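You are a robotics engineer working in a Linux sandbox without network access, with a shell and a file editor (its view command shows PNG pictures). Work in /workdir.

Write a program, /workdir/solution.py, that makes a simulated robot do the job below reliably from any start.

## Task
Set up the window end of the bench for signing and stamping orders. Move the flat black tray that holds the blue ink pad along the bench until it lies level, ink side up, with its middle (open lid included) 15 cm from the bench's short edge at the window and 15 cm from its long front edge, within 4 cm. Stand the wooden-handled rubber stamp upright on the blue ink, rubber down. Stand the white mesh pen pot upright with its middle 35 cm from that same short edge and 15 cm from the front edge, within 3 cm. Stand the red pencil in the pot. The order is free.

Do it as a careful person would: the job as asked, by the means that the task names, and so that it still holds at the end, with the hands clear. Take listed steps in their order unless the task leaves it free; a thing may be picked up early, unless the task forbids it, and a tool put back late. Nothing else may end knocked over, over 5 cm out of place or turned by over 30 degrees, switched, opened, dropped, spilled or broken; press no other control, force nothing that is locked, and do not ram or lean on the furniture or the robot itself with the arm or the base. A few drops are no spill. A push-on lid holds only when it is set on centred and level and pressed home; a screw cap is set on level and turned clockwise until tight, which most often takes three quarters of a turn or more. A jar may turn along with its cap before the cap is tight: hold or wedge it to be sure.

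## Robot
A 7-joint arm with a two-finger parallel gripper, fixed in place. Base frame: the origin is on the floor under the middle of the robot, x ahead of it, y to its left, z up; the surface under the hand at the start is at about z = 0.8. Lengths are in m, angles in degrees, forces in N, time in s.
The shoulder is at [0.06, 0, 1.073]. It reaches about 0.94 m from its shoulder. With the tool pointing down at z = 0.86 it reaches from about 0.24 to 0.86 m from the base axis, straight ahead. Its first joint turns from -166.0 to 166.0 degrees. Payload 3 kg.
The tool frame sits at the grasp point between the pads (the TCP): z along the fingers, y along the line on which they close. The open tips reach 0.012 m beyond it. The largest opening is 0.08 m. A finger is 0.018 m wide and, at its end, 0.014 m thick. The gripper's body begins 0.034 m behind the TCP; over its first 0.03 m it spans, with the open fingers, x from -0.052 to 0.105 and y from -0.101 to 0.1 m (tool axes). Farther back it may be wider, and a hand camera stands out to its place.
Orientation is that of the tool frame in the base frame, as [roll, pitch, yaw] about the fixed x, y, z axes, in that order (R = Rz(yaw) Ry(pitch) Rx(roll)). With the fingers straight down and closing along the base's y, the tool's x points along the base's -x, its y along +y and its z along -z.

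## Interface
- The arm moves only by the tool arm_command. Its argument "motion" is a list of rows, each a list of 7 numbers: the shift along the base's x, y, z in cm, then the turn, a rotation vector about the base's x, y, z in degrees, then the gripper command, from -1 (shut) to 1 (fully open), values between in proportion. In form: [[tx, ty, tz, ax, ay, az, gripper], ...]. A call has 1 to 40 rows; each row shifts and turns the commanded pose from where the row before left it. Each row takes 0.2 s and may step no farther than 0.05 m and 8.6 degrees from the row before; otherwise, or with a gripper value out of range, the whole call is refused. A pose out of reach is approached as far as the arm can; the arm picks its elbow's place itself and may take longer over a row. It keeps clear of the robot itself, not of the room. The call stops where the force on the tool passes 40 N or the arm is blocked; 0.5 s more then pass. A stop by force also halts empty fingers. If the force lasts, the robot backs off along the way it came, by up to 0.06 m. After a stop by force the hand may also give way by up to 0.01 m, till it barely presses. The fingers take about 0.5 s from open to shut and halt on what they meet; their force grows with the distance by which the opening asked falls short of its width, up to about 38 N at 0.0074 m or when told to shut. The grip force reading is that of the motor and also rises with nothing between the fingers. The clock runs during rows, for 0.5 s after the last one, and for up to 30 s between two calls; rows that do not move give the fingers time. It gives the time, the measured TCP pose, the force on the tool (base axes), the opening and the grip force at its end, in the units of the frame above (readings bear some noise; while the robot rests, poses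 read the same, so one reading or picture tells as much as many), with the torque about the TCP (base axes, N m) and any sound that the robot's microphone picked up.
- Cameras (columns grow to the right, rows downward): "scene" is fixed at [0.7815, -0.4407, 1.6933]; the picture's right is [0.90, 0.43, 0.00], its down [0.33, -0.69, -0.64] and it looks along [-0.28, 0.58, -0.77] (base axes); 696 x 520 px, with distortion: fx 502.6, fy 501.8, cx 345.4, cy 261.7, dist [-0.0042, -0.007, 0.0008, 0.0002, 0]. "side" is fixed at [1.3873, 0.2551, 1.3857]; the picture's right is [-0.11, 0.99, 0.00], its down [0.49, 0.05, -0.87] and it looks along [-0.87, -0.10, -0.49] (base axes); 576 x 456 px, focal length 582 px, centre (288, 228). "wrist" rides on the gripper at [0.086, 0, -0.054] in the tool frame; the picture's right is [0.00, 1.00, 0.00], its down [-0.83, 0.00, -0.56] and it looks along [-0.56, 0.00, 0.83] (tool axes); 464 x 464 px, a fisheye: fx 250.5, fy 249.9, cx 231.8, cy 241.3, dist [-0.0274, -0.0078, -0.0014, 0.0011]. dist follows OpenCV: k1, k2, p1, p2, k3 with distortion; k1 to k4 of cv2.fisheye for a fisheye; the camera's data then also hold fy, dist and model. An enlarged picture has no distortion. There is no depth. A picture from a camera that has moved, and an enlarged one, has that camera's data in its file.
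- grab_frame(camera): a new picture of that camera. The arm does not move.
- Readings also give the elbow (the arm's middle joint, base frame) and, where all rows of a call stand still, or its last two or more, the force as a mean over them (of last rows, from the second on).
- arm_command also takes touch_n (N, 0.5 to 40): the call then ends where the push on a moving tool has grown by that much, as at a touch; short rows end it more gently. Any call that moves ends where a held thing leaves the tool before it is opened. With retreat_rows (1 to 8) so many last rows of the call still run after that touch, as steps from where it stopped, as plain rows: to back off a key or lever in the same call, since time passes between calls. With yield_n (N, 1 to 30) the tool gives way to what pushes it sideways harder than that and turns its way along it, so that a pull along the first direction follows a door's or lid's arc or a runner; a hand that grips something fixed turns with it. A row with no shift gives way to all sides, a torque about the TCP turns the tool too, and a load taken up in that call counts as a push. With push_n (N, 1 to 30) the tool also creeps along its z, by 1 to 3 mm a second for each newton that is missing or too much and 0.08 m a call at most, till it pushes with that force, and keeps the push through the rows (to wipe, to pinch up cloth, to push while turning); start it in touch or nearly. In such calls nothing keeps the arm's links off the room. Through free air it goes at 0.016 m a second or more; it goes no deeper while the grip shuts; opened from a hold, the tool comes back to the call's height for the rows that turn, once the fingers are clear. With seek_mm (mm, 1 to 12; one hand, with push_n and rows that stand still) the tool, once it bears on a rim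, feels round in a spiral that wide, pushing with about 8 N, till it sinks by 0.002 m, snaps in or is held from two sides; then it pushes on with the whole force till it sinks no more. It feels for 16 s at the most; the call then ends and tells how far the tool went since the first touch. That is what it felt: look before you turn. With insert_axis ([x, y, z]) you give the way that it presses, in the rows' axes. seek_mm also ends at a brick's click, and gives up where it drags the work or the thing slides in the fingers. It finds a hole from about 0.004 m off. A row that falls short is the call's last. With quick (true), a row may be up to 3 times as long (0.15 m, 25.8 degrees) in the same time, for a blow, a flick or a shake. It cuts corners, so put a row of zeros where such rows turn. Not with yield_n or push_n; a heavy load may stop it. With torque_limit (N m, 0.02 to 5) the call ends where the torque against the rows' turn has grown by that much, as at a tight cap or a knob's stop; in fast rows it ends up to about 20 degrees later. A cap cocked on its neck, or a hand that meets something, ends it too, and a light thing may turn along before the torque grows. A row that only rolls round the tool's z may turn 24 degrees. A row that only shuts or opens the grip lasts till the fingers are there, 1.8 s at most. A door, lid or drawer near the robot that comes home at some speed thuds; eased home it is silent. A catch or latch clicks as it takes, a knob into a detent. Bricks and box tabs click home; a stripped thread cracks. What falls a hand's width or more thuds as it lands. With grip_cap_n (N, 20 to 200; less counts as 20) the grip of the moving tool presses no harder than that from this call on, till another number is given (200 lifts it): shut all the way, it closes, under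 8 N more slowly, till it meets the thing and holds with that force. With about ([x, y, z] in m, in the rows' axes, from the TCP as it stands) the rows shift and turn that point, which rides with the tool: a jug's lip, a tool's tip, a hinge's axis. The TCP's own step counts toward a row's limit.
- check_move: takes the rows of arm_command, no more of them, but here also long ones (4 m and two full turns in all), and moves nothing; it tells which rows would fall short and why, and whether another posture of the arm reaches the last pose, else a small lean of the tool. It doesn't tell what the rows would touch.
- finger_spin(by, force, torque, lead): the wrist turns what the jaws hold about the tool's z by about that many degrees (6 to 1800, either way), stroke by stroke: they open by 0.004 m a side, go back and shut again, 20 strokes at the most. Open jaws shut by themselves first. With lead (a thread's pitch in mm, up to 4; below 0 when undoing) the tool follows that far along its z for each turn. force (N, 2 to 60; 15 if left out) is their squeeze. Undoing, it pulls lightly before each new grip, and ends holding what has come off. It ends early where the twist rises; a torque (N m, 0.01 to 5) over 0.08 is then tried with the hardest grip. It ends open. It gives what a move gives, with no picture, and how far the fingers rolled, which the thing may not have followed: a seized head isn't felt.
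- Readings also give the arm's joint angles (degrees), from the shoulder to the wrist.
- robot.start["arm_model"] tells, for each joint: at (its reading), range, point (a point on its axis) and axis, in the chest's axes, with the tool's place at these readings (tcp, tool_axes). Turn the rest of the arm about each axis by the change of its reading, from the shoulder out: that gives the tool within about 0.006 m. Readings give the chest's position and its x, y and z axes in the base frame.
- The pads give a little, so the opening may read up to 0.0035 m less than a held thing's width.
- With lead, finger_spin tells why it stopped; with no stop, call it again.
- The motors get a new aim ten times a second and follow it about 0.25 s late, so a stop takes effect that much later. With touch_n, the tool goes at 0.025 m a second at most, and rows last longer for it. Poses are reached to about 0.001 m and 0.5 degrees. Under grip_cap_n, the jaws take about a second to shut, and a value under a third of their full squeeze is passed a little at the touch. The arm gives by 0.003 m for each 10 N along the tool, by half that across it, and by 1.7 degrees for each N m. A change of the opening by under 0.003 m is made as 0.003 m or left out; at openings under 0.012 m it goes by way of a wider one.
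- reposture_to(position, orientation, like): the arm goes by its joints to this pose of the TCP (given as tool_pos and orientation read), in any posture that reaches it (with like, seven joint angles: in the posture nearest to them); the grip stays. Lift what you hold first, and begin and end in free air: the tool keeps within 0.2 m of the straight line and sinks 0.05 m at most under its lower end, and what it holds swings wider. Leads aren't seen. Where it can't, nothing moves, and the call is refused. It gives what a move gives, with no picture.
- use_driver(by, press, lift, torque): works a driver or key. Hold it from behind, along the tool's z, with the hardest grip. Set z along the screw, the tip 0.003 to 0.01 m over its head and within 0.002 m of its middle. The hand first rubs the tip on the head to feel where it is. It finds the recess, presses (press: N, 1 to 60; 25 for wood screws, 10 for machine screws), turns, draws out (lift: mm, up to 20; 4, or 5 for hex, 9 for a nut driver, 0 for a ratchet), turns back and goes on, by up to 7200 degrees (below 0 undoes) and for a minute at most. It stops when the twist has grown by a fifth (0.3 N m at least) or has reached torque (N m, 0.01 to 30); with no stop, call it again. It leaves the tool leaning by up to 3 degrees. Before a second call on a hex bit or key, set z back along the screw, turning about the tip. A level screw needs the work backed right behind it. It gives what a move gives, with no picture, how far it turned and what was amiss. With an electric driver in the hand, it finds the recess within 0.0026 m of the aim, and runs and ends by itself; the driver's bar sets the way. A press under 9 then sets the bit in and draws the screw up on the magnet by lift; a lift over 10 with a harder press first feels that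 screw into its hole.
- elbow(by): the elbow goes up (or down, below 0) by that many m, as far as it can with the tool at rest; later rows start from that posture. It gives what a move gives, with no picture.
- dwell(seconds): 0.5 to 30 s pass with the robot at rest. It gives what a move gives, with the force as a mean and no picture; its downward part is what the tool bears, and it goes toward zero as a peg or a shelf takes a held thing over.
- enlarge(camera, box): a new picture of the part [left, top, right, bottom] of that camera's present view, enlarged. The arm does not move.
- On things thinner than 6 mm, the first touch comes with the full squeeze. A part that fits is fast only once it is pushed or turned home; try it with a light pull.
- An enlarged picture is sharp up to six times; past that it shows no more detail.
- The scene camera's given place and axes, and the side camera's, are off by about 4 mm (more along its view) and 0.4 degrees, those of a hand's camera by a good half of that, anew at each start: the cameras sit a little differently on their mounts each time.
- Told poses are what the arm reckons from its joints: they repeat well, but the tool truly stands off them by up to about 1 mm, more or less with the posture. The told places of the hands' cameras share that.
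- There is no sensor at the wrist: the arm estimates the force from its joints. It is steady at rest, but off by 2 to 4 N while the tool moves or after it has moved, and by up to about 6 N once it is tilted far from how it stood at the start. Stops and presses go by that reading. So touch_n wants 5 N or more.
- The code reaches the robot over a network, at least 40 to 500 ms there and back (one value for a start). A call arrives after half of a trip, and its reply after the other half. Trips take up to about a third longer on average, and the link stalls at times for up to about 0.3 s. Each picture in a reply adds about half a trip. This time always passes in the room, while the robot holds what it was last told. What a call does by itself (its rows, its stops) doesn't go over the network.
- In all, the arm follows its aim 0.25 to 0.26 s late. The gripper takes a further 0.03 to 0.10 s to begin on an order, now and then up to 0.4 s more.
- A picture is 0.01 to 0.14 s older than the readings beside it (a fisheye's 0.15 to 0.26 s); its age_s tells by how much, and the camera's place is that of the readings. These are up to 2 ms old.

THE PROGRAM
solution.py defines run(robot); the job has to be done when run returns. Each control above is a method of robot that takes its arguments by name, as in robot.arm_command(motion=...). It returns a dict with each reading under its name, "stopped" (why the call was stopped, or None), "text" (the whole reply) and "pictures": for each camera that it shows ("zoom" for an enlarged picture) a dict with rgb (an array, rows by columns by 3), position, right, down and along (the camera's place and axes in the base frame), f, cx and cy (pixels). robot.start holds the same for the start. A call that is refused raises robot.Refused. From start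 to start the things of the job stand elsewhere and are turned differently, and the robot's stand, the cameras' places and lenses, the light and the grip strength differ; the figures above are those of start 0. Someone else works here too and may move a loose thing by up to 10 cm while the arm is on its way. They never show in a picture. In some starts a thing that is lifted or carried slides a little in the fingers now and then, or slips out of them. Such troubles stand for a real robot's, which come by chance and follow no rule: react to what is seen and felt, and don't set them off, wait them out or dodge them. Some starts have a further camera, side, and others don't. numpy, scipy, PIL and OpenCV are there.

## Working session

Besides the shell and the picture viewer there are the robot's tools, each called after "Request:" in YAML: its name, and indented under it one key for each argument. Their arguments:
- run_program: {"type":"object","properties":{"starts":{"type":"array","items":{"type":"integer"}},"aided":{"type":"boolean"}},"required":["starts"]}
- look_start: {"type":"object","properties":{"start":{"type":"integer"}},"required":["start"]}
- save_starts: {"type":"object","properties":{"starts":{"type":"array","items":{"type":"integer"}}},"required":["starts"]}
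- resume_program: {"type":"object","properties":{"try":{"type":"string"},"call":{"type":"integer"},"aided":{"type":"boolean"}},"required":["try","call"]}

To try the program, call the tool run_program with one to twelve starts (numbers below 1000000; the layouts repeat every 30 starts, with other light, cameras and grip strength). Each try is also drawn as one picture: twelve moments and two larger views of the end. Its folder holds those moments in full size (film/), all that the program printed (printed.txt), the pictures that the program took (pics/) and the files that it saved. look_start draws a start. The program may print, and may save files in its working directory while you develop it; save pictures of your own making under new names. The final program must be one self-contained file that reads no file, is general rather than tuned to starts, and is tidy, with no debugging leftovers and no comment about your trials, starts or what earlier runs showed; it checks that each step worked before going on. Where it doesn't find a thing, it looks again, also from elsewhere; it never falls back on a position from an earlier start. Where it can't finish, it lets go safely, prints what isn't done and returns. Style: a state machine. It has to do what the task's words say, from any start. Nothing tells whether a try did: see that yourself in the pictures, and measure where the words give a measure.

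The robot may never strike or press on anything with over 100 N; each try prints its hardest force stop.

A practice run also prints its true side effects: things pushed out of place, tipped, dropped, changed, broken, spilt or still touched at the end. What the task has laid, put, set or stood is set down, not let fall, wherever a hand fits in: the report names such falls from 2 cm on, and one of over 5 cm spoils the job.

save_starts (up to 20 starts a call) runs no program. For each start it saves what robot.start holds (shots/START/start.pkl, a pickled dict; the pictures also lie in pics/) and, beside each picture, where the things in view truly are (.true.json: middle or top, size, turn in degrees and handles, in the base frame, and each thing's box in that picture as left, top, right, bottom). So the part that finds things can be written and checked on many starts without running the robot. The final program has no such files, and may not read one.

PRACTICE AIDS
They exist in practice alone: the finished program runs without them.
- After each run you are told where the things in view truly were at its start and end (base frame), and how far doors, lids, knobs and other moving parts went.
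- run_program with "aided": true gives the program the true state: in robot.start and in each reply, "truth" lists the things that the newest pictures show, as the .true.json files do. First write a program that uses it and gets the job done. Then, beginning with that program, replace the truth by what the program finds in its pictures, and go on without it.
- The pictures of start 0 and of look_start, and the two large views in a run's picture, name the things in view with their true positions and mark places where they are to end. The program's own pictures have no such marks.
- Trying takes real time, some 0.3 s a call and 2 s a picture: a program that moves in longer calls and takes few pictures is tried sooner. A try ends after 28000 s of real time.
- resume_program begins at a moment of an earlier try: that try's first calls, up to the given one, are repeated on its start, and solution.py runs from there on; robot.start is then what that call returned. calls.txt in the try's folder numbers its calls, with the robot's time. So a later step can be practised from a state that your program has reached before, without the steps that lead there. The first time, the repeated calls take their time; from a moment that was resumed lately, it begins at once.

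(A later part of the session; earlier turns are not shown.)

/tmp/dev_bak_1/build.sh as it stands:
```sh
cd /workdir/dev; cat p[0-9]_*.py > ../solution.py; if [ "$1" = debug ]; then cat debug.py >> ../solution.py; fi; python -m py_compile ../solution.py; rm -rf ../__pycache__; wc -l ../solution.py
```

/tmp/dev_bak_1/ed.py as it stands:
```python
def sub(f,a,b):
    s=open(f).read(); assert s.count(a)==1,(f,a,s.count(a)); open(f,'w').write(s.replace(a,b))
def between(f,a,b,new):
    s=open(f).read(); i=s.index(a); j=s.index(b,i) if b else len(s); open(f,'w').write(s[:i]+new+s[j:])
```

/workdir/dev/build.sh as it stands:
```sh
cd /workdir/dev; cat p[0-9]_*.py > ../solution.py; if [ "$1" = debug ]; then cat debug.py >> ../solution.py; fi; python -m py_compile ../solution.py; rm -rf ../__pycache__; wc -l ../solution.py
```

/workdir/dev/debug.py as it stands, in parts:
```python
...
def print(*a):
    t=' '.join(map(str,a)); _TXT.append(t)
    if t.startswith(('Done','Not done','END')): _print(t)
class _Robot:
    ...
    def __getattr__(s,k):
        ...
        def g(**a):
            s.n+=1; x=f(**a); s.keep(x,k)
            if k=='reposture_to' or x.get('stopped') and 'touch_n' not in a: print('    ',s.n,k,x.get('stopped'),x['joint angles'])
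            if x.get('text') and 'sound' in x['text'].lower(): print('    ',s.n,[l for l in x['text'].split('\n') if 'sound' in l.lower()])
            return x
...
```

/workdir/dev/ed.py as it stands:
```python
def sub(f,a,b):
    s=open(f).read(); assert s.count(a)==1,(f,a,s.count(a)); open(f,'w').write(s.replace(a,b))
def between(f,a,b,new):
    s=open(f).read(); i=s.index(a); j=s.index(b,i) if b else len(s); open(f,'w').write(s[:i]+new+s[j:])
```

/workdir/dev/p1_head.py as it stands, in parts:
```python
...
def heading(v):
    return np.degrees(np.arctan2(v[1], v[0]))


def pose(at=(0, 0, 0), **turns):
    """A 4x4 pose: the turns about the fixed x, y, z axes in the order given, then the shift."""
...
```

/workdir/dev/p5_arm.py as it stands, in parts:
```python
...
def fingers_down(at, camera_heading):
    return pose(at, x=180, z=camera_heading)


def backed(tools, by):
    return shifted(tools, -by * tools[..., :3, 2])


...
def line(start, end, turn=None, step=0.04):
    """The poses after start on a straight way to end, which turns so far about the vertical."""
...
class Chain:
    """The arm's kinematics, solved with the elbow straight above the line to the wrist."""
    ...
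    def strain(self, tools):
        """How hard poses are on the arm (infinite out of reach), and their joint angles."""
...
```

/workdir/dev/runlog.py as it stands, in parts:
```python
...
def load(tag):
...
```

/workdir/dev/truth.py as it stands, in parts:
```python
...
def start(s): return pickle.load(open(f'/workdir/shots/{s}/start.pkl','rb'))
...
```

```bash
cd /workdir/runs/ && sed -n '/^9[0-9] /,$p' 028_start96/dbg.txt | cut -c1-150 | head -40; echo; sed -n '/^14[0-9] /,$p' 028_start90/dbg.txt | cut -c1-150 | head -60
```

```text
91 inspect pot t=148 j=[51, 12, 21, 128, -6, 41, -59]
95 make_plan pot t=156 j=[23, 20, -10, 100, 4, 61, -2]
   plan pot cost 0.02 room 51 to [0.35, 0.15, 0.0] tilt 0/0 n 15 cpu 0.2
95 approach pot t=156 j=[23, 20, -10, 100, 4, 61, -2]
103 grasp pot t=166 j=[16, 30, -6, 97, 3, 53, -36]
   feel left 15.3 z 0.8993 f [-1.1, 0.6, 1.2]
grasp (pot): the fingers met something on the way down
105 recover pot t=171 j=[16, 33, -5, 98, 4, 50, -36]
107 inspect pot t=174 j=[16, 29, -5, 96, 3, 55, -35]
111 make_plan pot t=179 j=[22, 21, -8, 98, 3, 62, -2]
   plan pot cost 0.02 room 49 to [0.35, 0.15, 0.0] tilt 0/0 n 15 cpu 0.2
111 approach pot t=179 j=[22, 21, -8, 98, 3, 62, -2]
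118 grasp pot t=188 j=[16, 28, -6, 100, 4, 52, -21]
   feel left 0.5 z 0.8840 f [-3.4, 2.0, 0.0]
   held gap 0.0050 nominal err [-2, 1, 1]
   held gap 0.0050 nominal err [-1, 1, 0]
   held gap 0.0050 nominal err [-1, 1, 0]
131 place pot t=208 j=[38, 11, 4, 132, -2, 38, 13]
   feel left 0.5 z 0.8916 f [-0.5, 1.7, -0.6]
   feel left 24.8 z 0.8838 f [-2.3, 1.0, 0.7]
135 review pot t=217 j=[40, 2, 2, 128, 0, 50, 12]
   pot at [0.355, 0.15, 0.0] tilt 0 err [1, -3, 0]
138 inspect pencil t=220 j=[40, 2, 2, 128, 0, 50, 12]
142 make_plan pencil t=227 j=[15, 17, -16, 105, 5, 60, -3]
   plan pencil cost 1.10 room 24 to [0.34, 0.15, 0.08] tilt 22/44 n 26 cpu 1.2
142 approach pencil t=227 j=[15, 17, -16, 105, 5, 60, -3]
150 grasp pencil t=241 j=[16, 24, -7, 122, -36, 31, -82]
   feel left 5.3 z 0.8145 f [-0.8, 0.2, 1.5]
   held gap 0.0058 nominal err [-1, 1, 0]
   held gap 0.0058 nominal err [-1, 2, 0]
   held gap 0.0058 nominal err [-1, 1, 2]
165 place pencil t=269 j=[20, 0, 20, 126, 53, 58, -111]
   feel left 1.0 z 0.9984 f [0.0, 0.7, 2.9]
   feel left 1.5 z 0.9481 f [-1.3, 0.3, 3.1]
   feel left 1.9 z 0.9401 f [0.1, -0.7, -1.0]
170 review pencil t=286 j=[13, 3, 15, 127, 50, 64, -121]
   pencil at [0.321, 0.163, 0.07] tilt 48 err [-7, 20, -6]
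173 check pencil t=289 j=[13, 3, 15, 128, 50, 64, -121]
     175 reposture_to None [37.4, 2.2, 17.1, 117.4, -0.8, 60.6, 9.6]
   pencil at [0.343, 0.155, 0.076] tilt 55 err [2, -1, 0]

142 place pot t=211 j=[42, 5, 15, 140, -2, 35, -1]
   feel left 0.6 z 0.8920 f [1.0, -1.1, 0.5]
   feel left 23.8 z 0.8828 f [1.2, -0.5, 2.0]
146 review pot t=219 j=[41, -5, 16, 136, 2, 48, -4]
   pot at [0.347, 0.149, 0.0] tilt 0 err [-1, 1, 0]
149 inspect pencil t=222 j=[41, -4, 16, 136, 2, 48, -4]
153 make_plan pencil t=230 j=[4, 37, -13, 73, 8, 71, -4]
   plan pencil cost 1.22 room 24 to [0.33, 0.15, 0.08] tilt 22/44 n 33 cpu 0.2
153 approach pencil t=230 j=[4, 37, -13, 73, 8, 71, -4]
161 grasp pencil t=245 j=[-9, 30, 3, 118, -16, 10, -163]
   feel left 6.1 z 0.8151 f [-0.1, -0.9, 1.3]
   held gap 0.0060 nominal err [5, -2, 0]
   held gap 0.0060 nominal err [5, -2, 0]
     174 arm_command stopped in row 7: the held thing left the tool; the commanded pose is now the measured one [65.0, 19.7, -37.5, 140.4, -30.2, 16.8
carry (pencil): stopped in row 7: the held thing left the tool; the commanded pose is now the measured one
174 recover pencil t=266 j=[65, 20, -38, 140, -30, 17, -86]
177 review pencil t=271 j=[70, 0, -38, 142, -37, 36, -82]
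   pencil at [0.687, 0.164, 0.004] tilt 0 err [3, -3, 0]
180 inspect pencil t=274 j=[70, 0, -38, 142, -37, 36, -82]
     182 reposture_to None [30.1, -5.7, -0.8, 134.9, -0.5, 50.8, -114.5]
   pencil at [0.678, 0.163, 0.004] tilt 0 err [-4, 2, 0]
185 make_plan pencil t=284 j=[22, 7, -6, 118, 1, 55, -1]
   plan pencil cost 1.09 room 21 to [0.33, 0.15, 0.08] tilt 12/54 n 21 cpu 0.6
185 approach pencil t=284 j=[22, 7, -6, 118, 1, 55, -1]
   pencil at [0.686, 0.164, 0.004] tilt 0 err [3, -3, 0]
   pencil at [0.74, 0.112, 0.004] tilt 0 err [-1, -2, 0]
approach (pencil): it has moved
193 recover pencil t=297 j=[22, 15, 0, 135, -24, 24, -103]
195 inspect pencil t=301 j=[22, 3, 3, 136, -18, 36, -108]
199 make_plan pencil t=309 j=[14, 4, -4, 122, 1, 55, 0]
   plan pencil cost 1.30 room 18 to [0.33, 0.15, 0.08] tilt 32/34 n 40 cpu 0.8
199 approach pencil t=309 j=[14, 4, -4, 122, 1, 55, 0]
207 grasp pencil t=320 j=[4, 42, -7, 88, 23, 79, 26]
   feel left 6.1 z 0.8155 f [0.7, -2.0, 2.7]
   held gap 0.0056 nominal err [1, 0, 0]
   held gap 0.0056 nominal err [0, 1, 0]
   held gap 0.0056 nominal err [0, 0, 0]
   held gap 0.0056 nominal err [0, 0, 3]
   held gap 0.0056 nominal err [1, -2, 1]
228 place pencil t=355 j=[28, -10, 22, 135, 48, 52, -100]
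   feel left 2.4 z 0.9965 f [0.4, -0.4, 1.8]
   feel left 1.3 z 0.9475 f [0.4, -1.3, 2.6]
   feel left 1.8 z 0.9402 f [-0.2, -0.8, 7.4]
233 review pencil t=371 j=[23, -11, 17, 140, 46, 55, -110]
   pencil at [0.318, 0.159, 0.07] tilt 48 err [-8, 14, -5]
236 check pencil t=374 j=[23, -11, 17, 140, 46, 55, -110]
     238 reposture_to None [58.7, -4.7, 2.6, 125.9, 0.0, 58.5, 16.2]
   pencil at [0.332, 0.155, 0.076] tilt 54 err [-1, 1, 1]
   pencil at [0.332, 0.159, 0.074] tilt 52 err [1, 4, -1]
243 finish None t=388 j=[52, -7, 6, 129, 1, 59, 93]
Done.
END t 388.4 tries {'stamp': 3, 'tray': 1, 'pot': 1, 'pencil': 4} cpu 29
```

```bash
cd /workdir/dev && python - <<'EOF'
from ed import *
sub('debug.py', """            if x.get('text') and 'sound'""", """            elif x.get('stopped'): print('    touch',s.n,str(x.get('stopped'))[:150])
            if x.get('text') and 'sound'""")
EOF
sh build.sh debug
```

```text
1717 ../solution.py
```

Request:
run_program:
  starts: [91]
  aided: true

```text
start 91: the program ran to its end; ended at 290 s after 168 calls; force stops 0; side effects: none; picture: runs/029_start91/film.png
truly, at the start (base frame, m): ink pad middle [0.521, 0.266, 0.808], turned 23.0 degrees; bench left end top [0.29, 0.559, 0.8], turned -45.0 degrees; rubber stamp middle [0.371, 0.356, 0.839], turned -13.0 degrees; ink pad top [0.535, 0.233, 0.814], turned 23.0 degrees; pen pot middle [0.597, 0.095, 0.849], turned -77.0 degrees; pencil middle [0.727, -0.057, 0.804], turned 150.0 degrees
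truly, at the end (base frame, m): ink pad middle [0.222, 0.599, 0.808], turned 90.0 degrees; bench left end top [0.29, 0.559, 0.8], turned -45.0 degrees; rubber stamp middle [0.26, 0.6, 0.853], turned 86.0 degrees; ink pad top [0.258, 0.599, 0.814], turned 90.0 degrees; pen pot middle [0.362, 0.458, 0.849], turned -75.0 degrees; pencil middle [0.351, 0.471, 0.876], turned 140.0 degrees; measuring jug middle [0.403, 0.827, 0.872], turned 155.0 degrees; wooden clapper middle [0.552, 0.792, 0.822], turned 48.0 degrees
truly, parts that move: water mist bottle trigger turns from 0 (shut) to 20 (open) degrees: -0 at the start, -0 to -0 on the way, -0 at the end; spray button slides from 0 (shut) to 5 (open) mm: -0 at the start, -0 to -0 on the way, -0 at the end; steam burst button slides from 0 (shut) to 5 (open) mm: -0 at the start, -0 to -0 on the way, -0 at the end
Done.
END t 289.2 tries {'stamp': 1, 'tray': 1, 'pot': 1, 'pencil': 1} cpu 31
```

```bash
cd /workdir/runs/ && grep -n -A1 "touch" 029_start91/dbg.txt | cut -c1-220
```

```text
24:    touch 53 stopped in row 7: the force on the tool changed by as much as was asked; the commanded pose now lies on the row's line, as far along as the tool got
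25-   feel left 25.6 z 0.8706 f [0.0, -0.7, 0.4]
--
33:    touch 72 stopped in row 16: the force on the tool changed by as much as was asked; the commanded pose now lies on the row's line, as far along as the tool got
34-   feel left 4.9 z 0.8159 f [0.8, 0.4, 0.2]
--
53:    touch 117 stopped in row 8: the force on the tool changed by as much as was asked; the commanded pose now lies on the row's line, as far along as the tool got
54-   feel left 25.6 z 0.8846 f [-1.3, 0.1, -0.3]
--
63:    touch 137 stopped in row 16: the force on the tool changed by as much as was asked; the commanded pose now lies on the row's line, as far along as the tool got
64-   feel left 5.8 z 0.8144 f [-1.3, -0.2, -0.9]
```

```bash
cd /workdir && cat > solution.py <<'EOF'
def run(robot):
    print(robot.start.get("stopped"), robot.start.get("wrist_force"))
EOF
awk 'NR>=150 && NR<=158' runs/028_start91/calls.txt
```

```text
150 245.5 s grab_frame
151 249.8 s arm_command
152 251.1 s dwell
153 251.4 s grab_frame
154 257.5 s arm_command
155 261.9 s arm_command
156 264.1 s arm_command
157 265.3 s arm_command
158 267.3 s arm_command
```

Request:
resume_program:
  try: "028_start91"
  call: 72

```text
start 91: the program ran to its end; ended at 122 s after 0 calls; force stops 0; side effects: none; picture: runs/030_start91/film.png
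truly, at the start (base frame, m): ink pad middle [0.521, 0.266, 0.808], turned 23.0 degrees; bench left end top [0.29, 0.559, 0.8], turned -45.0 degrees; rubber stamp middle [0.371, 0.356, 0.839], turned -13.0 degrees; ink pad top [0.535, 0.233, 0.814], turned 23.0 degrees; pen pot middle [0.597, 0.095, 0.849], turned -77.0 degrees; pencil middle [0.727, -0.057, 0.804], turned 150.0 degrees
truly, at the end (base frame, m): ink pad middle [0.522, 0.266, 0.808], turned 23.0 degrees; bench left end top [0.29, 0.559, 0.8], turned -45.0 degrees; rubber stamp middle [0.536, 0.235, 0.853], turned 23.0 degrees; ink pad top [0.536, 0.233, 0.814], turned 23.0 degrees; pen pot middle [0.597, 0.095, 0.849], turned -77.0 degrees; pencil middle [0.727, -0.057, 0.804], turned 150.0 degrees; cutting mat middle [0.86, 0.373, 0.801], turned -35.0 degrees
truly, parts that move: water mist bottle trigger turns from 0 (shut) to 20 (open) degrees: -0 at the start, -0 to -0 on the way, -0 at the end; spray button slides from 0 (shut) to 5 (open) mm: -0 at the start, -0 to -0 on the way, -0 at the end; steam burst button slides from 0 (shut) to 5 (open) mm: -0 at the start, -0 to -0 on the way, -0 at the end
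stopped in row 16: the force on the tool changed by as much as was asked; the commanded pose now lies on the row's line, as far along as the tool got [-0.8, -0.1, 1.3]
```

Request:
resume_program:
  try: "028_start91"
  call: 137

```text
start 91: the program ran to its end; ended at 227 s after 0 calls; force stops 0; side effects: none; picture: runs/031_start91/film.png
truly, at the start (base frame, m): ink pad middle [0.521, 0.266, 0.808], turned 23.0 degrees; bench left end top [0.29, 0.559, 0.8], turned -45.0 degrees; rubber stamp middle [0.371, 0.356, 0.839], turned -13.0 degrees; ink pad top [0.535, 0.233, 0.814], turned 23.0 degrees; pen pot middle [0.597, 0.095, 0.849], turned -77.0 degrees; pencil middle [0.727, -0.057, 0.804], turned 150.0 degrees
truly, at the end (base frame, m): ink pad middle [0.222, 0.599, 0.808], turned 90.0 degrees; bench left end top [0.29, 0.559, 0.8], turned -45.0 degrees; rubber stamp middle [0.257, 0.601, 0.853], turned 90.0 degrees; ink pad top [0.258, 0.6, 0.814], turned 90.0 degrees; pen pot middle [0.361, 0.459, 0.849], turned -75.0 degrees; pencil middle [0.727, -0.057, 0.804], turned 150.0 degrees; cutting mat middle [0.86, 0.373, 0.801], turned -35.0 degrees
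stopped in row 16: the force on the tool changed by as much as was asked; the commanded pose now lies on the row's line, as far along as the tool got [-0.1, 0.0, -1.5]
```

```bash
cd /workdir/dev && sh build.sh debug
```

```text
1717 ../solution.py
```

```bash
cd /workdir && cat > solution.py <<'EOF'
def run(robot):
    print(robot.start.get("text")[:700])
EOF
```

```text
(no output)
```

Request:
resume_program:
  try: "028_start91"
  call: 156

```text
start 91: the program ran to its end; ended at 264 s after 0 calls; force stops 0; side effects: pencil is still touched; picture: runs/032_start91/film.png
truly, at the start (base frame, m): ink pad middle [0.521, 0.266, 0.808], turned 23.0 degrees; bench left end top [0.29, 0.559, 0.8], turned -45.0 degrees; rubber stamp middle [0.371, 0.356, 0.839], turned -13.0 degrees; ink pad top [0.535, 0.233, 0.814], turned 23.0 degrees; pen pot middle [0.597, 0.095, 0.849], turned -77.0 degrees; pencil middle [0.727, -0.057, 0.804], turned 150.0 degrees
truly, at the end (base frame, m): ink pad middle [0.222, 0.599, 0.808], turned 90.0 degrees; bench left end top [0.29, 0.559, 0.8], turned -45.0 degrees; rubber stamp middle [0.257, 0.601, 0.853], turned 90.0 degrees; ink pad top [0.258, 0.6, 0.814], turned 90.0 degrees; pen pot middle [0.365, 0.456, 0.849], turned -75.0 degrees; pencil middle [0.351, 0.469, 0.883], turned 139.0 degrees; measuring jug middle [0.403, 0.827, 0.872], turned 155.0 degrees; wooden clapper middle [0.552, 0.792, 0.822], turned 48.0 degrees
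t: 264.0
tool_pos: [0.3414, 0.4773, 0.94]
orientation: [179.7, 44.1, -40.2]
wrist_force: [1.0, 1.5, 5.4]
ft_torque: [-0.36, 0.04, 0.24]
finger_gap: 0.0055
finger_force: 29.9
joint angles: [19.3, 16.8, 30.6, 124.2, 46.6, 53.2, -123.9]
elbow: [0.197, 0.092, 1.3551]
joints allow a turn about the tool's z of: [240.0, -150.0]
chest position: [-0.0001, -0.0, 1.073]
chest axes: [[1.0, 0.0, 0.0001], [0.0, 1.0, 0.0], [-0.0001, 0.0, 1.0]]
```

```bash
cd /workdir/dev && sh build.sh debug; grep -h "place pencil" -A3 ../runs/02[678]_*/dbg.txt | grep feel | awk 'NR%3==0' | cut -c1-80
```

```text
1717 ../solution.py
   feel left 0.7 z 0.9386 f [-2.3, 0.9, 3.8]
   feel left 0.4 z 0.9386 f [-3.5, -3.7, 2.4]
   feel left 0.6 z 0.9378 f [1.6, -2.1, 2.1]
   feel left 2.8 z 0.9409 f [-2.6, -0.2, 0.6]
   feel left 0.5 z 0.9384 f [0.1, 0.2, 4.9]
   feel left 0.6 z 0.9386 f [-0.4, -1.7, -0.8]
   feel left 2.8 z 0.9412 f [1.4, 2.1, 5.4]
   feel left 5.7 z 0.9436 f [-1.6, 2.8, -3.3]
   feel left 0.6 z 0.9389 f [-0.1, 0.3, 2.0]
   feel left 1.2 z 0.9395 f [0.2, -2.1, 3.7]
   feel left 1.4 z 0.9393 f [-1.9, 0.8, 6.6]
   feel left 0.8 z 0.8123 f [-0.7, 0.1, 1.3]
   feel left 0.7 z 0.8217 f [-0.8, 0.8, 0.8]
   feel left 22.5 z 0.9692 f [2.5, 1.0, 1.1]
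   feel left 0.5 z 0.9382 f [-1.0, 0.8, -2.8]
   feel left 1.4 z 0.8128 f [-0.9, -0.4, -0.4]
   feel left 1.3 z 0.9391 f [-1.7, -0.2, 0.5]
   feel left 2.0 z 0.9402 f [0.4, -0.1, 1.6]
   feel left 1.1 z 0.9393 f [-1.0, 1.3, 2.1]
   feel left 3.8 z 0.8153 f [1.4, -1.4, 1.3]
   feel left 0.6 z 0.9389 f [0.6, 1.1, 1.9]
   feel left 1.5 z 0.9396 f [1.2, 3.8, 0.9]
   feel left 0.4 z 0.9381 f [0.5, 1.7, -0.8]
   feel left 0.7 z 0.9381 f [0.4, -3.2, -1.4]
   feel left 0.9 z 0.9390 f [-1.2, 0.7, -0.1]
   feel left 5.4 z 0.9433 f [-1.0, 2.5, 3.2]
   feel left 1.8 z 0.9402 f [-0.2, -0.8, 7.4]
   feel left 1.3 z 0.9396 f [0.9, 1.3, 6.0]
   feel left 4.1 z 0.9422 f [1.0, 2.5, -0.8]
   feel left 1.5 z 0.9397 f [1.3, 2.4, 5.1]
   feel left 1.0 z 0.9387 f [-1.4, -1.3, 2.8]
   feel left 1.9 z 0.9401 f [0.1, -0.7, -1.0]
   feel left 2.5 z 0.9406 f [2.6, 1.5, 6.5]
```

```bash
cd /workdir/dev && sh build.sh && awk 'length>100' ../solution.py | head; python -m pyflakes ../solution.py 2>&1 | head; python - <<'EOF'
import ast,re
s=open('/workdir/solution.py').read(); t=ast.parse(s)
names=set()
for n in ast.walk(t):
    if isinstance(n,(ast.FunctionDef,ast.ClassDef)): names.add(n.name)
for n in t.body:
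    if isinstance(n,ast.Assign):
        for x in ast.walk(n):
            if isinstance(x,ast.Name) and isinstance(x.ctx,ast.Store): names.add(x.id)
print([n for n in names if len(re.findall(r'\b'+n+r'\b',s))<2])
print(re.findall(r'truth|open\(|pickle|debug',s))
EOF
cp ../solution.py final_v1.py
```

```text
1641 ../solution.py
python3.13: No module named pyflakes
['cast']
[]
```

Request:
run_program:
  starts: [20,21,22,23,24,25,26,27,28,29]

```text
start 20: the program ran to its end; ended at 328 s after 176 calls; force stops 0; side effects: none; picture: runs/033_start20/film.png
truly, at the start (base frame, m): ink pad middle [0.523, 0.115, 0.808], turned 46.0 degrees; bench left end top [0.29, 0.488, 0.8], turned -45.0 degrees; rubber stamp middle [0.37, 0.277, 0.839], turned 138.0 degrees; ink pad top [0.549, 0.09, 0.814], turned 46.0 degrees; pen pot middle [0.788, -0.014, 0.849], turned 46.0 degrees; pencil middle [0.672, 0.155, 0.804], turned 157.0 degrees
truly, at the end (base frame, m): ink pad middle [0.224, 0.527, 0.808], turned 60.0 degrees; bench left end top [0.29, 0.488, 0.8], turned -45.0 degrees; rubber stamp middle [0.254, 0.509, 0.853], turned -125.0 degrees; ink pad top [0.255, 0.509, 0.814], turned 60.0 degrees; pen pot middle [0.365, 0.383, 0.849], turned 46.0 degrees; pencil middle [0.353, 0.393, 0.876], turned 139.0 degrees; measuring jug middle [0.403, 0.757, 0.872], turned 155.0 degrees; wooden clapper middle [0.551, 0.721, 0.822], turned 48.0 degrees
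truly, parts that move: water mist bottle trigger turns from 0 (shut) to 20 (open) degrees: -0 at the start, -0 to -0 on the way, -0 at the end
Done.

start 21: the program ran to its end; ended at 307 s after 213 calls; force stops 0; side effects: none; picture: runs/033_start21/film.png
truly, at the start (base frame, m): ink pad middle [0.43, 0.198, 0.808], turned -69.0 degrees; bench left end top [0.29, 0.488, 0.8], turned -45.0 degrees; rubber stamp middle [0.478, 0.481, 0.839], turned -84.0 degrees; ink pad top [0.396, 0.185, 0.814], turned -69.0 degrees; pen pot middle [0.573, 0.044, 0.849], turned -49.0 degrees; pencil middle [0.735, 0.017, 0.804], turned 23.0 degrees
truly, at the end (base frame, m): ink pad middle [0.22, 0.527, 0.808], turned -75.0 degrees; bench left end top [0.29, 0.488, 0.8], turned -45.0 degrees; rubber stamp middle [0.186, 0.517, 0.853], turned -76.0 degrees; ink pad top [0.185, 0.518, 0.814], turned -75.0 degrees; pen pot middle [0.361, 0.385, 0.849], turned -47.0 degrees; pencil middle [0.349, 0.395, 0.876], turned 137.0 degrees; measuring jug middle [0.403, 0.757, 0.872], turned 155.0 degrees; wooden clapper middle [0.551, 0.721, 0.822], turned 48.0 degrees
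truly, parts that move: water mist bottle trigger turns from 0 (shut) to 20 (open) degrees: -0 at the start, -0 to -0 on the way, -0 at the end
approach (tray): it has moved
Done.

start 22: the program ran to its end; ended at 732 s after 443 calls; force stops 0; side effects: none; picture: runs/033_start22/film.png
truly, at the start (base frame, m): ink pad middle [0.509, 0.297, 0.808], turned -45.0 degrees; bench left end top [0.29, 0.559, 0.8], turned -45.0 degrees; rubber stamp middle [0.26, 0.475, 0.839], turned -79.0 degrees; ink pad top [0.483, 0.271, 0.814], turned -45.0 degrees; pen pot middle [0.623, 0.062, 0.849], turned -175.0 degrees; pencil middle [0.867, -0.003, 0.804], turned 131.0 degrees
truly, at the end (base frame, m): ink pad middle [0.222, 0.6, 0.808], turned -90.0 degrees; bench left end top [0.29, 0.559, 0.8], turned -45.0 degrees; rubber stamp middle [0.188, 0.6, 0.853], turned 90.0 degrees; ink pad top [0.186, 0.6, 0.814], turned -90.0 degrees; pen pot middle [0.364, 0.458, 0.849], turned -180.0 degrees; pencil middle [0.35, 0.466, 0.876], turned 146.0 degrees; measuring jug middle [0.403, 0.827, 0.872], turned 155.0 degrees; wooden clapper middle [0.552, 0.792, 0.822], turned 48.0 degrees
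truly, parts that move: water mist bottle trigger turns from 0 (shut) to 20 (open) degrees: -0 at the start, -0 to -0 on the way, -0 at the end
carry (stamp): stopped in row 7: the held thing left the tool; the commanded pose is now the measured one
grasp (stamp): stopped in row 3: the held thing left the tool; the commanded pose is now the measured one
carry (stamp): stopped in row 5: the held thing left the tool; the commanded pose is now the measured one
carry (pencil): stopped in row 6: the held thing left the tool; the commanded pose is now the measured one
carry (pencil): stopped in row 7: the held thing left the tool; the commanded pose is now the measured one
Done.

start 23: the program ran to its end; ended at 359 s after 245 calls; force stops 0; side effects: none; picture: runs/033_start23/film.png
truly, at the start (base frame, m): ink pad middle [0.509, 0.205, 0.808], turned 125.0 degrees; bench left end top [0.325, 0.523, 0.8], turned -45.0 degrees; rubber stamp middle [0.658, 0.308, 0.839], turned 132.0 degrees; ink pad top [0.539, 0.226, 0.814], turned 125.0 degrees; pen pot middle [0.658, 0.032, 0.849], turned -45.0 degrees; pencil middle [0.798, -0.048, 0.804], turned -60.0 degrees
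truly, at the end (base frame, m): ink pad middle [0.26, 0.569, 0.808], turned 120.0 degrees; bench left end top [0.325, 0.523, 0.8], turned -45.0 degrees; rubber stamp middle [0.29, 0.589, 0.853], turned 121.0 degrees; ink pad top [0.292, 0.587, 0.814], turned 120.0 degrees; pen pot middle [0.392, 0.426, 0.849], turned -46.0 degrees; pencil middle [0.381, 0.437, 0.875], turned -59.0 degrees; measuring jug middle [0.438, 0.792, 0.872], turned 155.0 degrees; wooden clapper middle [0.587, 0.757, 0.822], turned 48.0 degrees
truly, parts that move: water mist bottle trigger turns from 0 (shut) to 20 (open) degrees: -0 at the start, -0 to -0 on the way, -0 at the end
grasp (tray): the fingers did not get hold of it
grasp (tray): the fingers did not get hold of it
carry (pencil): stopped in row 4: the held thing left the tool; the commanded pose is now the measured one
Done.

start 24: the program ran to its end; ended at 279 s after 171 calls; force stops 0; side effects: none; picture: runs/033_start24/film.png
truly, at the start (base frame, m): ink pad middle [0.579, 0.227, 0.808], turned 127.0 degrees; bench left end top [0.361, 0.559, 0.8], turned -45.0 degrees; rubber stamp middle [0.428, 0.569, 0.839], turned 11.0 degrees; ink pad top [0.608, 0.249, 0.814], turned 127.0 degrees; pen pot middle [0.724, 0.041, 0.849], turned -66.0 degrees; pencil middle [0.916, -0.034, 0.804], turned 33.0 degrees
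truly, at the end (base frame, m): ink pad middle [0.293, 0.6, 0.808], turned 120.0 degrees; bench left end top [0.361, 0.559, 0.8], turned -45.0 degrees; rubber stamp middle [0.327, 0.616, 0.853], turned -61.0 degrees; ink pad top [0.325, 0.617, 0.814], turned 120.0 degrees; pen pot middle [0.435, 0.457, 0.849], turned -71.0 degrees; pencil middle [0.447, 0.447, 0.875], turned 136.0 degrees; measuring jug middle [0.474, 0.827, 0.872], turned 155.0 degrees; wooden clapper middle [0.622, 0.792, 0.822], turned 48.0 degrees
truly, parts that move: water mist bottle trigger turns from 0 (shut) to 20 (open) degrees: -0 at the start, -0 to -0 on the way, -0 at the end
Done.

start 25: the program ran to its end; ended at 270 s after 168 calls; force stops 0; side effects: none; picture: runs/033_start25/film.png
truly, at the start (base frame, m): ink pad middle [0.521, 0.255, 0.808], turned 77.0 degrees; bench left end top [0.396, 0.523, 0.8], turned -45.0 degrees; rubber stamp middle [0.573, 0.42, 0.839], turned -164.0 degrees; ink pad top [0.556, 0.247, 0.814], turned 77.0 degrees; pen pot middle [0.645, 0.094, 0.849], turned -112.0 degrees; pencil middle [0.881, 0.006, 0.804], turned -70.0 degrees
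truly, at the end (base frame, m): ink pad middle [0.319, 0.567, 0.808], turned 75.0 degrees; bench left end top [0.396, 0.523, 0.8], turned -45.0 degrees; rubber stamp middle [0.356, 0.556, 0.853], turned -106.0 degrees; ink pad top [0.354, 0.557, 0.814], turned 75.0 degrees; pen pot middle [0.464, 0.425, 0.849], turned -114.0 degrees; pencil middle [0.454, 0.437, 0.875], turned -57.0 degrees; measuring jug middle [0.509, 0.792, 0.872], turned 155.0 degrees; wooden clapper middle [0.657, 0.757, 0.822], turned 48.0 degrees
truly, parts that move: water mist bottle trigger turns from 0 (shut) to 20 (open) degrees: -0 at the start, -0 to -0 on the way, -0 at the end
Done.

start 26: the program ran to its end; ended at 717 s after 356 calls; force stops 0; side effects: stamp tipped; picture: runs/033_start26/film.png
truly, at the start (base frame, m): ink pad middle [0.49, 0.236, 0.808], turned 71.0 degrees; bench left end top [0.36, 0.488, 0.8], turned -45.0 degrees; rubber stamp middle [0.466, 0.438, 0.839], turned 165.0 degrees; ink pad top [0.524, 0.224, 0.814], turned 71.0 degrees; pen pot middle [0.672, 0.101, 0.849], turned -7.0 degrees; pencil middle [0.861, -0.179, 0.804], turned 180.0 degrees
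truly, at the end (base frame, m): ink pad middle [0.299, 0.526, 0.808], turned 105.0 degrees; bench left end top [0.36, 0.488, 0.8], turned -45.0 degrees; rubber stamp middle [0.417, 0.422, 0.816], turned 141.0 degrees; ink pad top [0.333, 0.535, 0.814], turned 105.0 degrees; pen pot middle [0.672, 0.101, 0.849], turned -7.0 degrees; pencil middle [0.662, 0.113, 0.876], turned 118.0 degrees; measuring jug middle [0.473, 0.757, 0.872], turned 155.0 degrees; wooden clapper middle [0.622, 0.721, 0.822], turned 48.0 degrees
truly, parts that move: water mist bottle trigger turns from 0 (shut) to 20 (open) degrees: -0 at the start, -0 to -0 on the way, -0 at the end
approach (tray): it has moved
carry (stamp): stopped in row 6: the held thing left the tool; the commanded pose is now the measured one
approach (stamp): the arm fell short
approach (stamp): the arm fell short
approach (stamp): the arm fell short
approach (stamp): the arm fell short
approach (stamp): the arm fell short
approach (stamp): the arm fell short
approach (stamp): the arm fell short
approach (stamp): the arm fell short
approach (stamp): the arm fell short
approach (stamp): the arm fell short
make_plan (pot): there is no room to take it
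make_plan (pot): there is no room to take it
make_plan (pot): there is no room to take it
make_plan (pot): there is no room to take it
make_plan (pot): there is no room to take it
make_plan (pot): there is no room to take it
make_plan (pot): there is no room to take it
make_plan (pot): there is no room to take it
make_plan (pot): there is no room to take it
make_plan (pot): there is no room to take it
make_plan (pot): there is no room to take it
make_plan (pot): there is no room to take it
Not done: the stamp is not standing on the ink; the pen pot is not standing at its place.

start 27: the program ran to its end; ended at 288 s after 221 calls; force stops 0; side effects: none; picture: runs/033_start27/film.png
truly, at the start (base frame, m): ink pad middle [0.439, 0.286, 0.808], turned 72.0 degrees; bench left end top [0.29, 0.559, 0.8], turned -45.0 degrees; rubber stamp middle [0.466, 0.661, 0.839], turned 122.0 degrees; ink pad top [0.473, 0.275, 0.814], turned 72.0 degrees; pen pot middle [0.649, 0.034, 0.849], turned 154.0 degrees; pencil middle [0.81, -0.065, 0.804], turned 156.0 degrees
truly, at the end (base frame, m): ink pad middle [0.217, 0.597, 0.808], turned 75.0 degrees; bench left end top [0.29, 0.559, 0.8], turned -45.0 degrees; rubber stamp middle [0.254, 0.584, 0.853], turned 75.0 degrees; ink pad top [0.252, 0.588, 0.814], turned 75.0 degrees; pen pot middle [0.363, 0.454, 0.849], turned 151.0 degrees; pencil middle [0.349, 0.461, 0.876], turned 151.0 degrees; measuring jug middle [0.403, 0.827, 0.872], turned 155.0 degrees; wooden clapper middle [0.551, 0.792, 0.822], turned 48.0 degrees
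truly, parts that move: water mist bottle trigger turns from 0 (shut) to 20 (open) degrees: -0 at the start, -0 to -0 on the way, -0 at the end
carry (stamp): stopped in row 6: the held thing left the tool; the commanded pose is now the measured one
grasp (stamp): stopped in row 3: the held thing left the tool; the commanded pose is now the measured one
place (pencil): it met something on the way down
Done.

start 28: the program ran to its end; ended at 268 s after 185 calls; force stops 0; side effects: none; picture: runs/033_start28/film.png
truly, at the start (base frame, m): ink pad middle [0.487, 0.166, 0.808], turned 52.0 degrees; bench left end top [0.254, 0.523, 0.8], turned -45.0 degrees; rubber stamp middle [0.338, 0.611, 0.839], turned -173.0 degrees; ink pad top [0.516, 0.144, 0.814], turned 52.0 degrees; pen pot middle [0.636, 0.184, 0.849], turned -45.0 degrees; pencil middle [0.709, 0.049, 0.804], turned -11.0 degrees
truly, at the end (base frame, m): ink pad middle [0.185, 0.562, 0.808], turned 45.0 degrees; bench left end top [0.254, 0.523, 0.8], turned -45.0 degrees; rubber stamp middle [0.21, 0.538, 0.853], turned -136.0 degrees; ink pad top [0.211, 0.536, 0.814], turned 45.0 degrees; pen pot middle [0.328, 0.421, 0.849], turned -44.0 degrees; pencil middle [0.318, 0.433, 0.875], turned -43.0 degrees; measuring jug middle [0.367, 0.792, 0.872], turned 155.0 degrees; wooden clapper middle [0.516, 0.757, 0.822], turned 48.0 degrees
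truly, parts that move: water mist bottle trigger turns from 0 (shut) to 20 (open) degrees: -0 at the start, -0 to -0 on the way, -0 at the end; steam burst button slides from 0 (shut) to 5 (open) mm: -0 at the start, -0 to -0 on the way, -0 at the end
approach (pencil): it has moved
Done.

start 29: the program ran to its end; ended at 277 s after 170 calls; force stops 0; side effects: none; picture: runs/033_start29/film.png
truly, at the start (base frame, m): ink pad middle [0.537, 0.29, 0.808], turned 41.0 degrees; bench left end top [0.255, 0.523, 0.8], turned -45.0 degrees; rubber stamp middle [0.374, 0.387, 0.839], turned 155.0 degrees; ink pad top [0.56, 0.263, 0.814], turned 41.0 degrees; pen pot middle [0.808, 0.033, 0.849], turned 9.0 degrees; pencil middle [0.686, 0.055, 0.804], turned -120.0 degrees
truly, at the end (base frame, m): ink pad middle [0.181, 0.56, 0.808], turned 90.0 degrees; bench left end top [0.255, 0.523, 0.8], turned -45.0 degrees; rubber stamp middle [0.22, 0.562, 0.853], turned -96.0 degrees; ink pad top [0.217, 0.56, 0.814], turned 90.0 degrees; pen pot middle [0.327, 0.418, 0.849], turned 10.0 degrees; pencil middle [0.317, 0.429, 0.875], turned -49.0 degrees; measuring jug middle [0.368, 0.792, 0.872], turned 155.0 degrees; wooden clapper middle [0.516, 0.757, 0.822], turned 48.0 degrees
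truly, parts that move: water mist bottle trigger turns from 0 (shut) to 20 (open) degrees: -0 at the start, -0 to -0 on the way, -0 at the end
Done.
```

View /workdir/runs/033_start26/film.png

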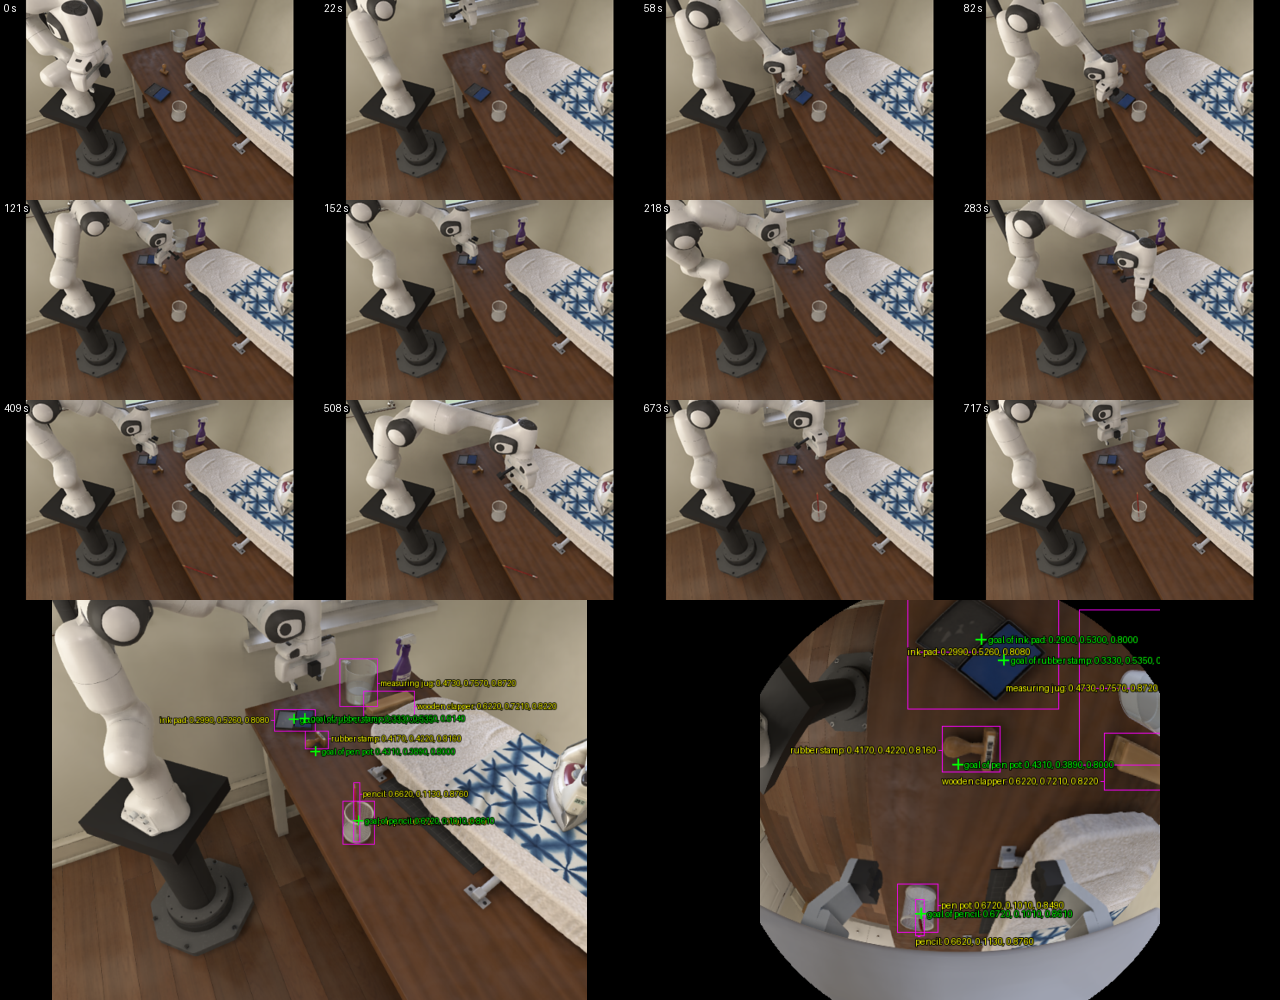

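```bash
cd /workdir/dev && sh build.sh debug; sed -n 18,45p p6_plan.py; awk 'NR>=95 && NR<=150' ../runs/033_start26/calls.txt | tr '\n' ';'
```

```text
1717 ../solution.py
# A grasp is the tool's pose in the thing's frame as the fingers come down, and once they are shut.
Grasp = namedtuple("Grasp", "pick hold cost")
# A goal is a pose for the thing and the way (a vector) from there to where it is let down from.
Goal = namedtuple("Goal", "pose approach cost")
# A plan without a route rakes the thing to its goal with open fingers.
Plan = namedtuple("Plan", "cost room grasp goal route")


def tray_grasps():
    """Pinches of the open lid's wall, best with the ink in the camera's view."""
    walls = [((x, y), 90) for x in (-0.054, 0.054) for y in (0.02, 0.036, 0.052)]
    walls += [((x, 0.071), 0) for x in (-0.03, 0, 0.03)]
    for (at, yaw), flip in itertools.product(walls, (0, 180)):
        tool = fingers_down((*at, LID_FLOOR + TIP + 0.001), yaw + flip)
        yield Grasp(tool, tool, 0.15 * (yaw == 0) + 0.1 * (flip == 0) + abs(at[1] - 0.036))


def stamp_grasps():
    """Holds on the knob, deep enough to outlast a small slide; square across it if it lies.

    One that lies can also be fetched out of a tight place by the ends of its block.
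    """
    for yaw, pitch, roll in itertools.product(range(0, 360, 15), (-90, *range(-45, 46, 15), 90),
                                              (-20, 0, 20)):
        tool = backed(pose(KNOB_Z * UP, x=180 + roll, y=pitch, z=yaw), -0.006 * (abs(pitch) < 45))
        yield Grasp(tool, tool, 0.05 * abs(np.sin(np.radians(yaw * 2))) + (roll / 60) ** 2)
    for yaw, pitch in itertools.product((90, 270), (-110, -90, -70, 70, 90, 110)):
        tool = pose(0.011 * UP, x=180, y=pitch, z=yaw)
95 132.9 s arm_command;96 134.0 s arm_command;97 135.7 s arm_command;98 136.8 s arm_command;99 137.7 s arm_command;100 138.8 s dwell;101 139.0 s grab_frame;102 140.8 s arm_command;103 143.9 s arm_command;104 145.1 s dwell;105 145.3 s grab_frame;106 152.0 s arm_command;107 154.5 s arm_command;108 155.4 s arm_command;109 156.6 s dwell;110 156.7 s grab_frame;111 158.1 s arm_command;112 159.6 s arm_command;113 160.4 s arm_command;114 162.7 s arm_command;115 165.1 s reposture_to;116 171.4 s arm_command;117 172.6 s dwell;118 172.8 s grab_frame;119 179.6 s arm_command;120 182.1 s arm_command;121 183.0 s arm_command;122 184.2 s dwell;123 184.4 s grab_frame;124 185.7 s arm_command;125 187.2 s arm_command;126 188.1 s arm_command;127 190.3 s arm_command;128 192.8 s reposture_to;129 199.2 s arm_command;130 200.3 s dwell;131 200.5 s grab_frame;132 207.2 s arm_command;133 209.9 s arm_command;134 210.8 s arm_command;135 212.0 s dwell;136 212.2 s grab_frame;137 213.5 s arm_command;138 215.0 s arm_command;139 215.9 s arm_command;140 218.1 s arm_command;141 220.5 s reposture_to;142 226.8 s arm_command;143 228.0 s dwell;144 228.1 s grab_frame;145 234.8 s arm_command;146 237.3 s arm_command;147 238.2 s arm_command;148 239.4 s dwell;149 239.6 s grab_frame;150 240.9 s arm_command;
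```

```bash
cd /workdir && cat > solution.py <<'EOF'
import numpy as np
from scipy.spatial.transform import Rotation
def run(robot):
    r=robot.dwell(seconds=0.5)
    print(r["text"][:600])
    z=Rotation.from_euler('xyz',r['orientation'],degrees=True).as_matrix()[:,2]
    rows=[[*(2*z).tolist(),0,0,0,0.95]]*3
    print(robot.check_move(motion=rows)['text'][:700])
    print(robot.arm_command(motion=rows)['text'][:900])
    print(robot.start.get('arm_model',{}).get('range'))
EOF
```

```text
(no output)
```

Request:
resume_program:
  try: "033_start26"
  call: 110

```text
start 26: the program ran to its end; ended at 159 s after 3 calls; force stops 0; side effects: stamp tipped; picture: runs/034_start26/film.png
truly, at the start (base frame, m): ink pad middle [0.49, 0.236, 0.808], turned 71.0 degrees; bench left end top [0.36, 0.488, 0.8], turned -45.0 degrees; rubber stamp middle [0.466, 0.438, 0.839], turned 165.0 degrees; ink pad top [0.524, 0.224, 0.814], turned 71.0 degrees; pen pot middle [0.672, 0.101, 0.849], turned -7.0 degrees; pencil middle [0.861, -0.179, 0.804], turned 180.0 degrees
truly, at the end (base frame, m): ink pad middle [0.299, 0.526, 0.808], turned 105.0 degrees; bench left end top [0.36, 0.488, 0.8], turned -45.0 degrees; rubber stamp middle [0.417, 0.422, 0.816], turned 141.0 degrees; ink pad top [0.333, 0.535, 0.814], turned 105.0 degrees; pen pot middle [0.672, 0.101, 0.849], turned -7.0 degrees; pencil middle [0.861, -0.179, 0.804], turned 180.0 degrees; measuring jug middle [0.473, 0.757, 0.872], turned 155.0 degrees
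truly, parts that move: water mist bottle trigger turns from 0 (shut) to 20 (open) degrees: -0 at the start, -0 to -0 on the way, -0 at the end
t: 158.0
tool_pos: [0.3727, 0.3335, 0.8965]
orientation: [179.6, -43.2, 65.5]
wrist_force: [-1.5, -1.4, -0.5]
mean force: [-1.4, -1.31, -0.46]
ft_torque: [0.18, -0.08, -0.16]
finger_gap: 0.08
finger_force: 0.1
joint angles: [156.2, -23.1, -118.2, 164.2, -6.3, -32.6, -209.9]
elbow: [0.2361, 0.002, 1.3478]
chest position: [0.0002, -0.0001, 1.0731]
chest axes: [[1.0, 0.0, 0.0], [0.0, 1.0, 0.0], [0.0, 0.0, 1.0]]
would fall short: row 1, 2, 3 (row 1: joint 1, 6, 7 at its end (1 is at the shoulder); short by 0.005 m and 0.0 degrees; another posture of the arm reaches the last pose)
t: 159.1
tool_pos: [0.3775, 0.3432, 0.8863]
orientation: [-179.9, -42.8, 65.2]
wrist_force: [-0.6, -0.9, -0.9]
ft_torque: [-0.05, -0.14, 0.01]
finger_gap: 0.08
finger_force: 0.1
joint angles: [162.7, -24.7, -123.9, 161.8, -5.8, -32.9, -209.9]
elbow: [0.247, 0.0138, 1.3409]
out of reach, approached as far as the arm can: row 1 (row 1: joint 1, 6, 7 at its end (1 is at the shoulder); short by 0.005 m and 0.0 degrees)
joints allow a turn about the tool's z of: [350.0, 0.0]
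chest position: [0.0002, -0.0001, 1.0731]
chest axes: [[1.0, 0.0, 0.0], [0.0, 1.0, 0.0], [0.0, 0.0, 1.0]]
[[-164.0, 164.0], [-99.0, 99.0], [-164.0, 164.0], [6.0, 174.0], [-164.0, 164.0], [-33.0, 179.0], [-209.0, 119.0]]
```

```bash
cd /workdir/dev && sh build.sh debug
```

```text
1717 ../solution.py
```

```bash
cd /workdir/dev && cat > t50.py <<'EOF'
import sys,pickle,glob; sys.path.insert(0,'/workdir')
from solution import *
import builtins; print=builtins.print
st=pickle.load(open(sorted(glob.glob('/workdir/shots/*/start.pkl'))[0],'rb'))
ch=Chain(st)
np.set_printoptions(precision=1,suppress=True,linewidth=150)
t=pose([0.3727, 0.3335, 0.8965],x=179.6,y=-43.2,z=65.5)
al=fingers_down(np.array([0.3727, 0.3335,1.01]),heading(t[:3,1])+90)
L=np.concatenate([al[None],line(al,t),backed(t,-0.055)[None],backed(t,-0.11)[None]])
c,j=ch.strain(L)
for a,b in zip(c,j): print(round(a,2),b)
EOF
python t50.py
```

```text
1.6 [  46.9  -11.     0.   140.7    0.    50.3 -198.4]
2.0 [  46.4  -11.9    0.   146.1    3.    40.  -201.1]
inf [  46.4  -11.9    0.   151.     7.9   29.4 -205.4]
inf [  47.5  -10.6    0.   155.1   17.3   18.6 -213.4]
inf [ 51.2  -7.8   0.  156.8  39.5   8.9 127.9]
0.57 [ 55.6  -3.3   0.  152.1  82.7   4.8  88.9]
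0.47 [ 53.4   0.1   0.  147.2 118.3   7.9  51.8]
0.34 [ 49.4   1.9   0.  147.2 136.4  15.4  30.7]
0.32 [ 49.7  12.8   0.  139.3 143.4  17.6  23.6]
0.31 [ 50.3  22.9   0.  130.9 147.7  18.8  19.7]
```

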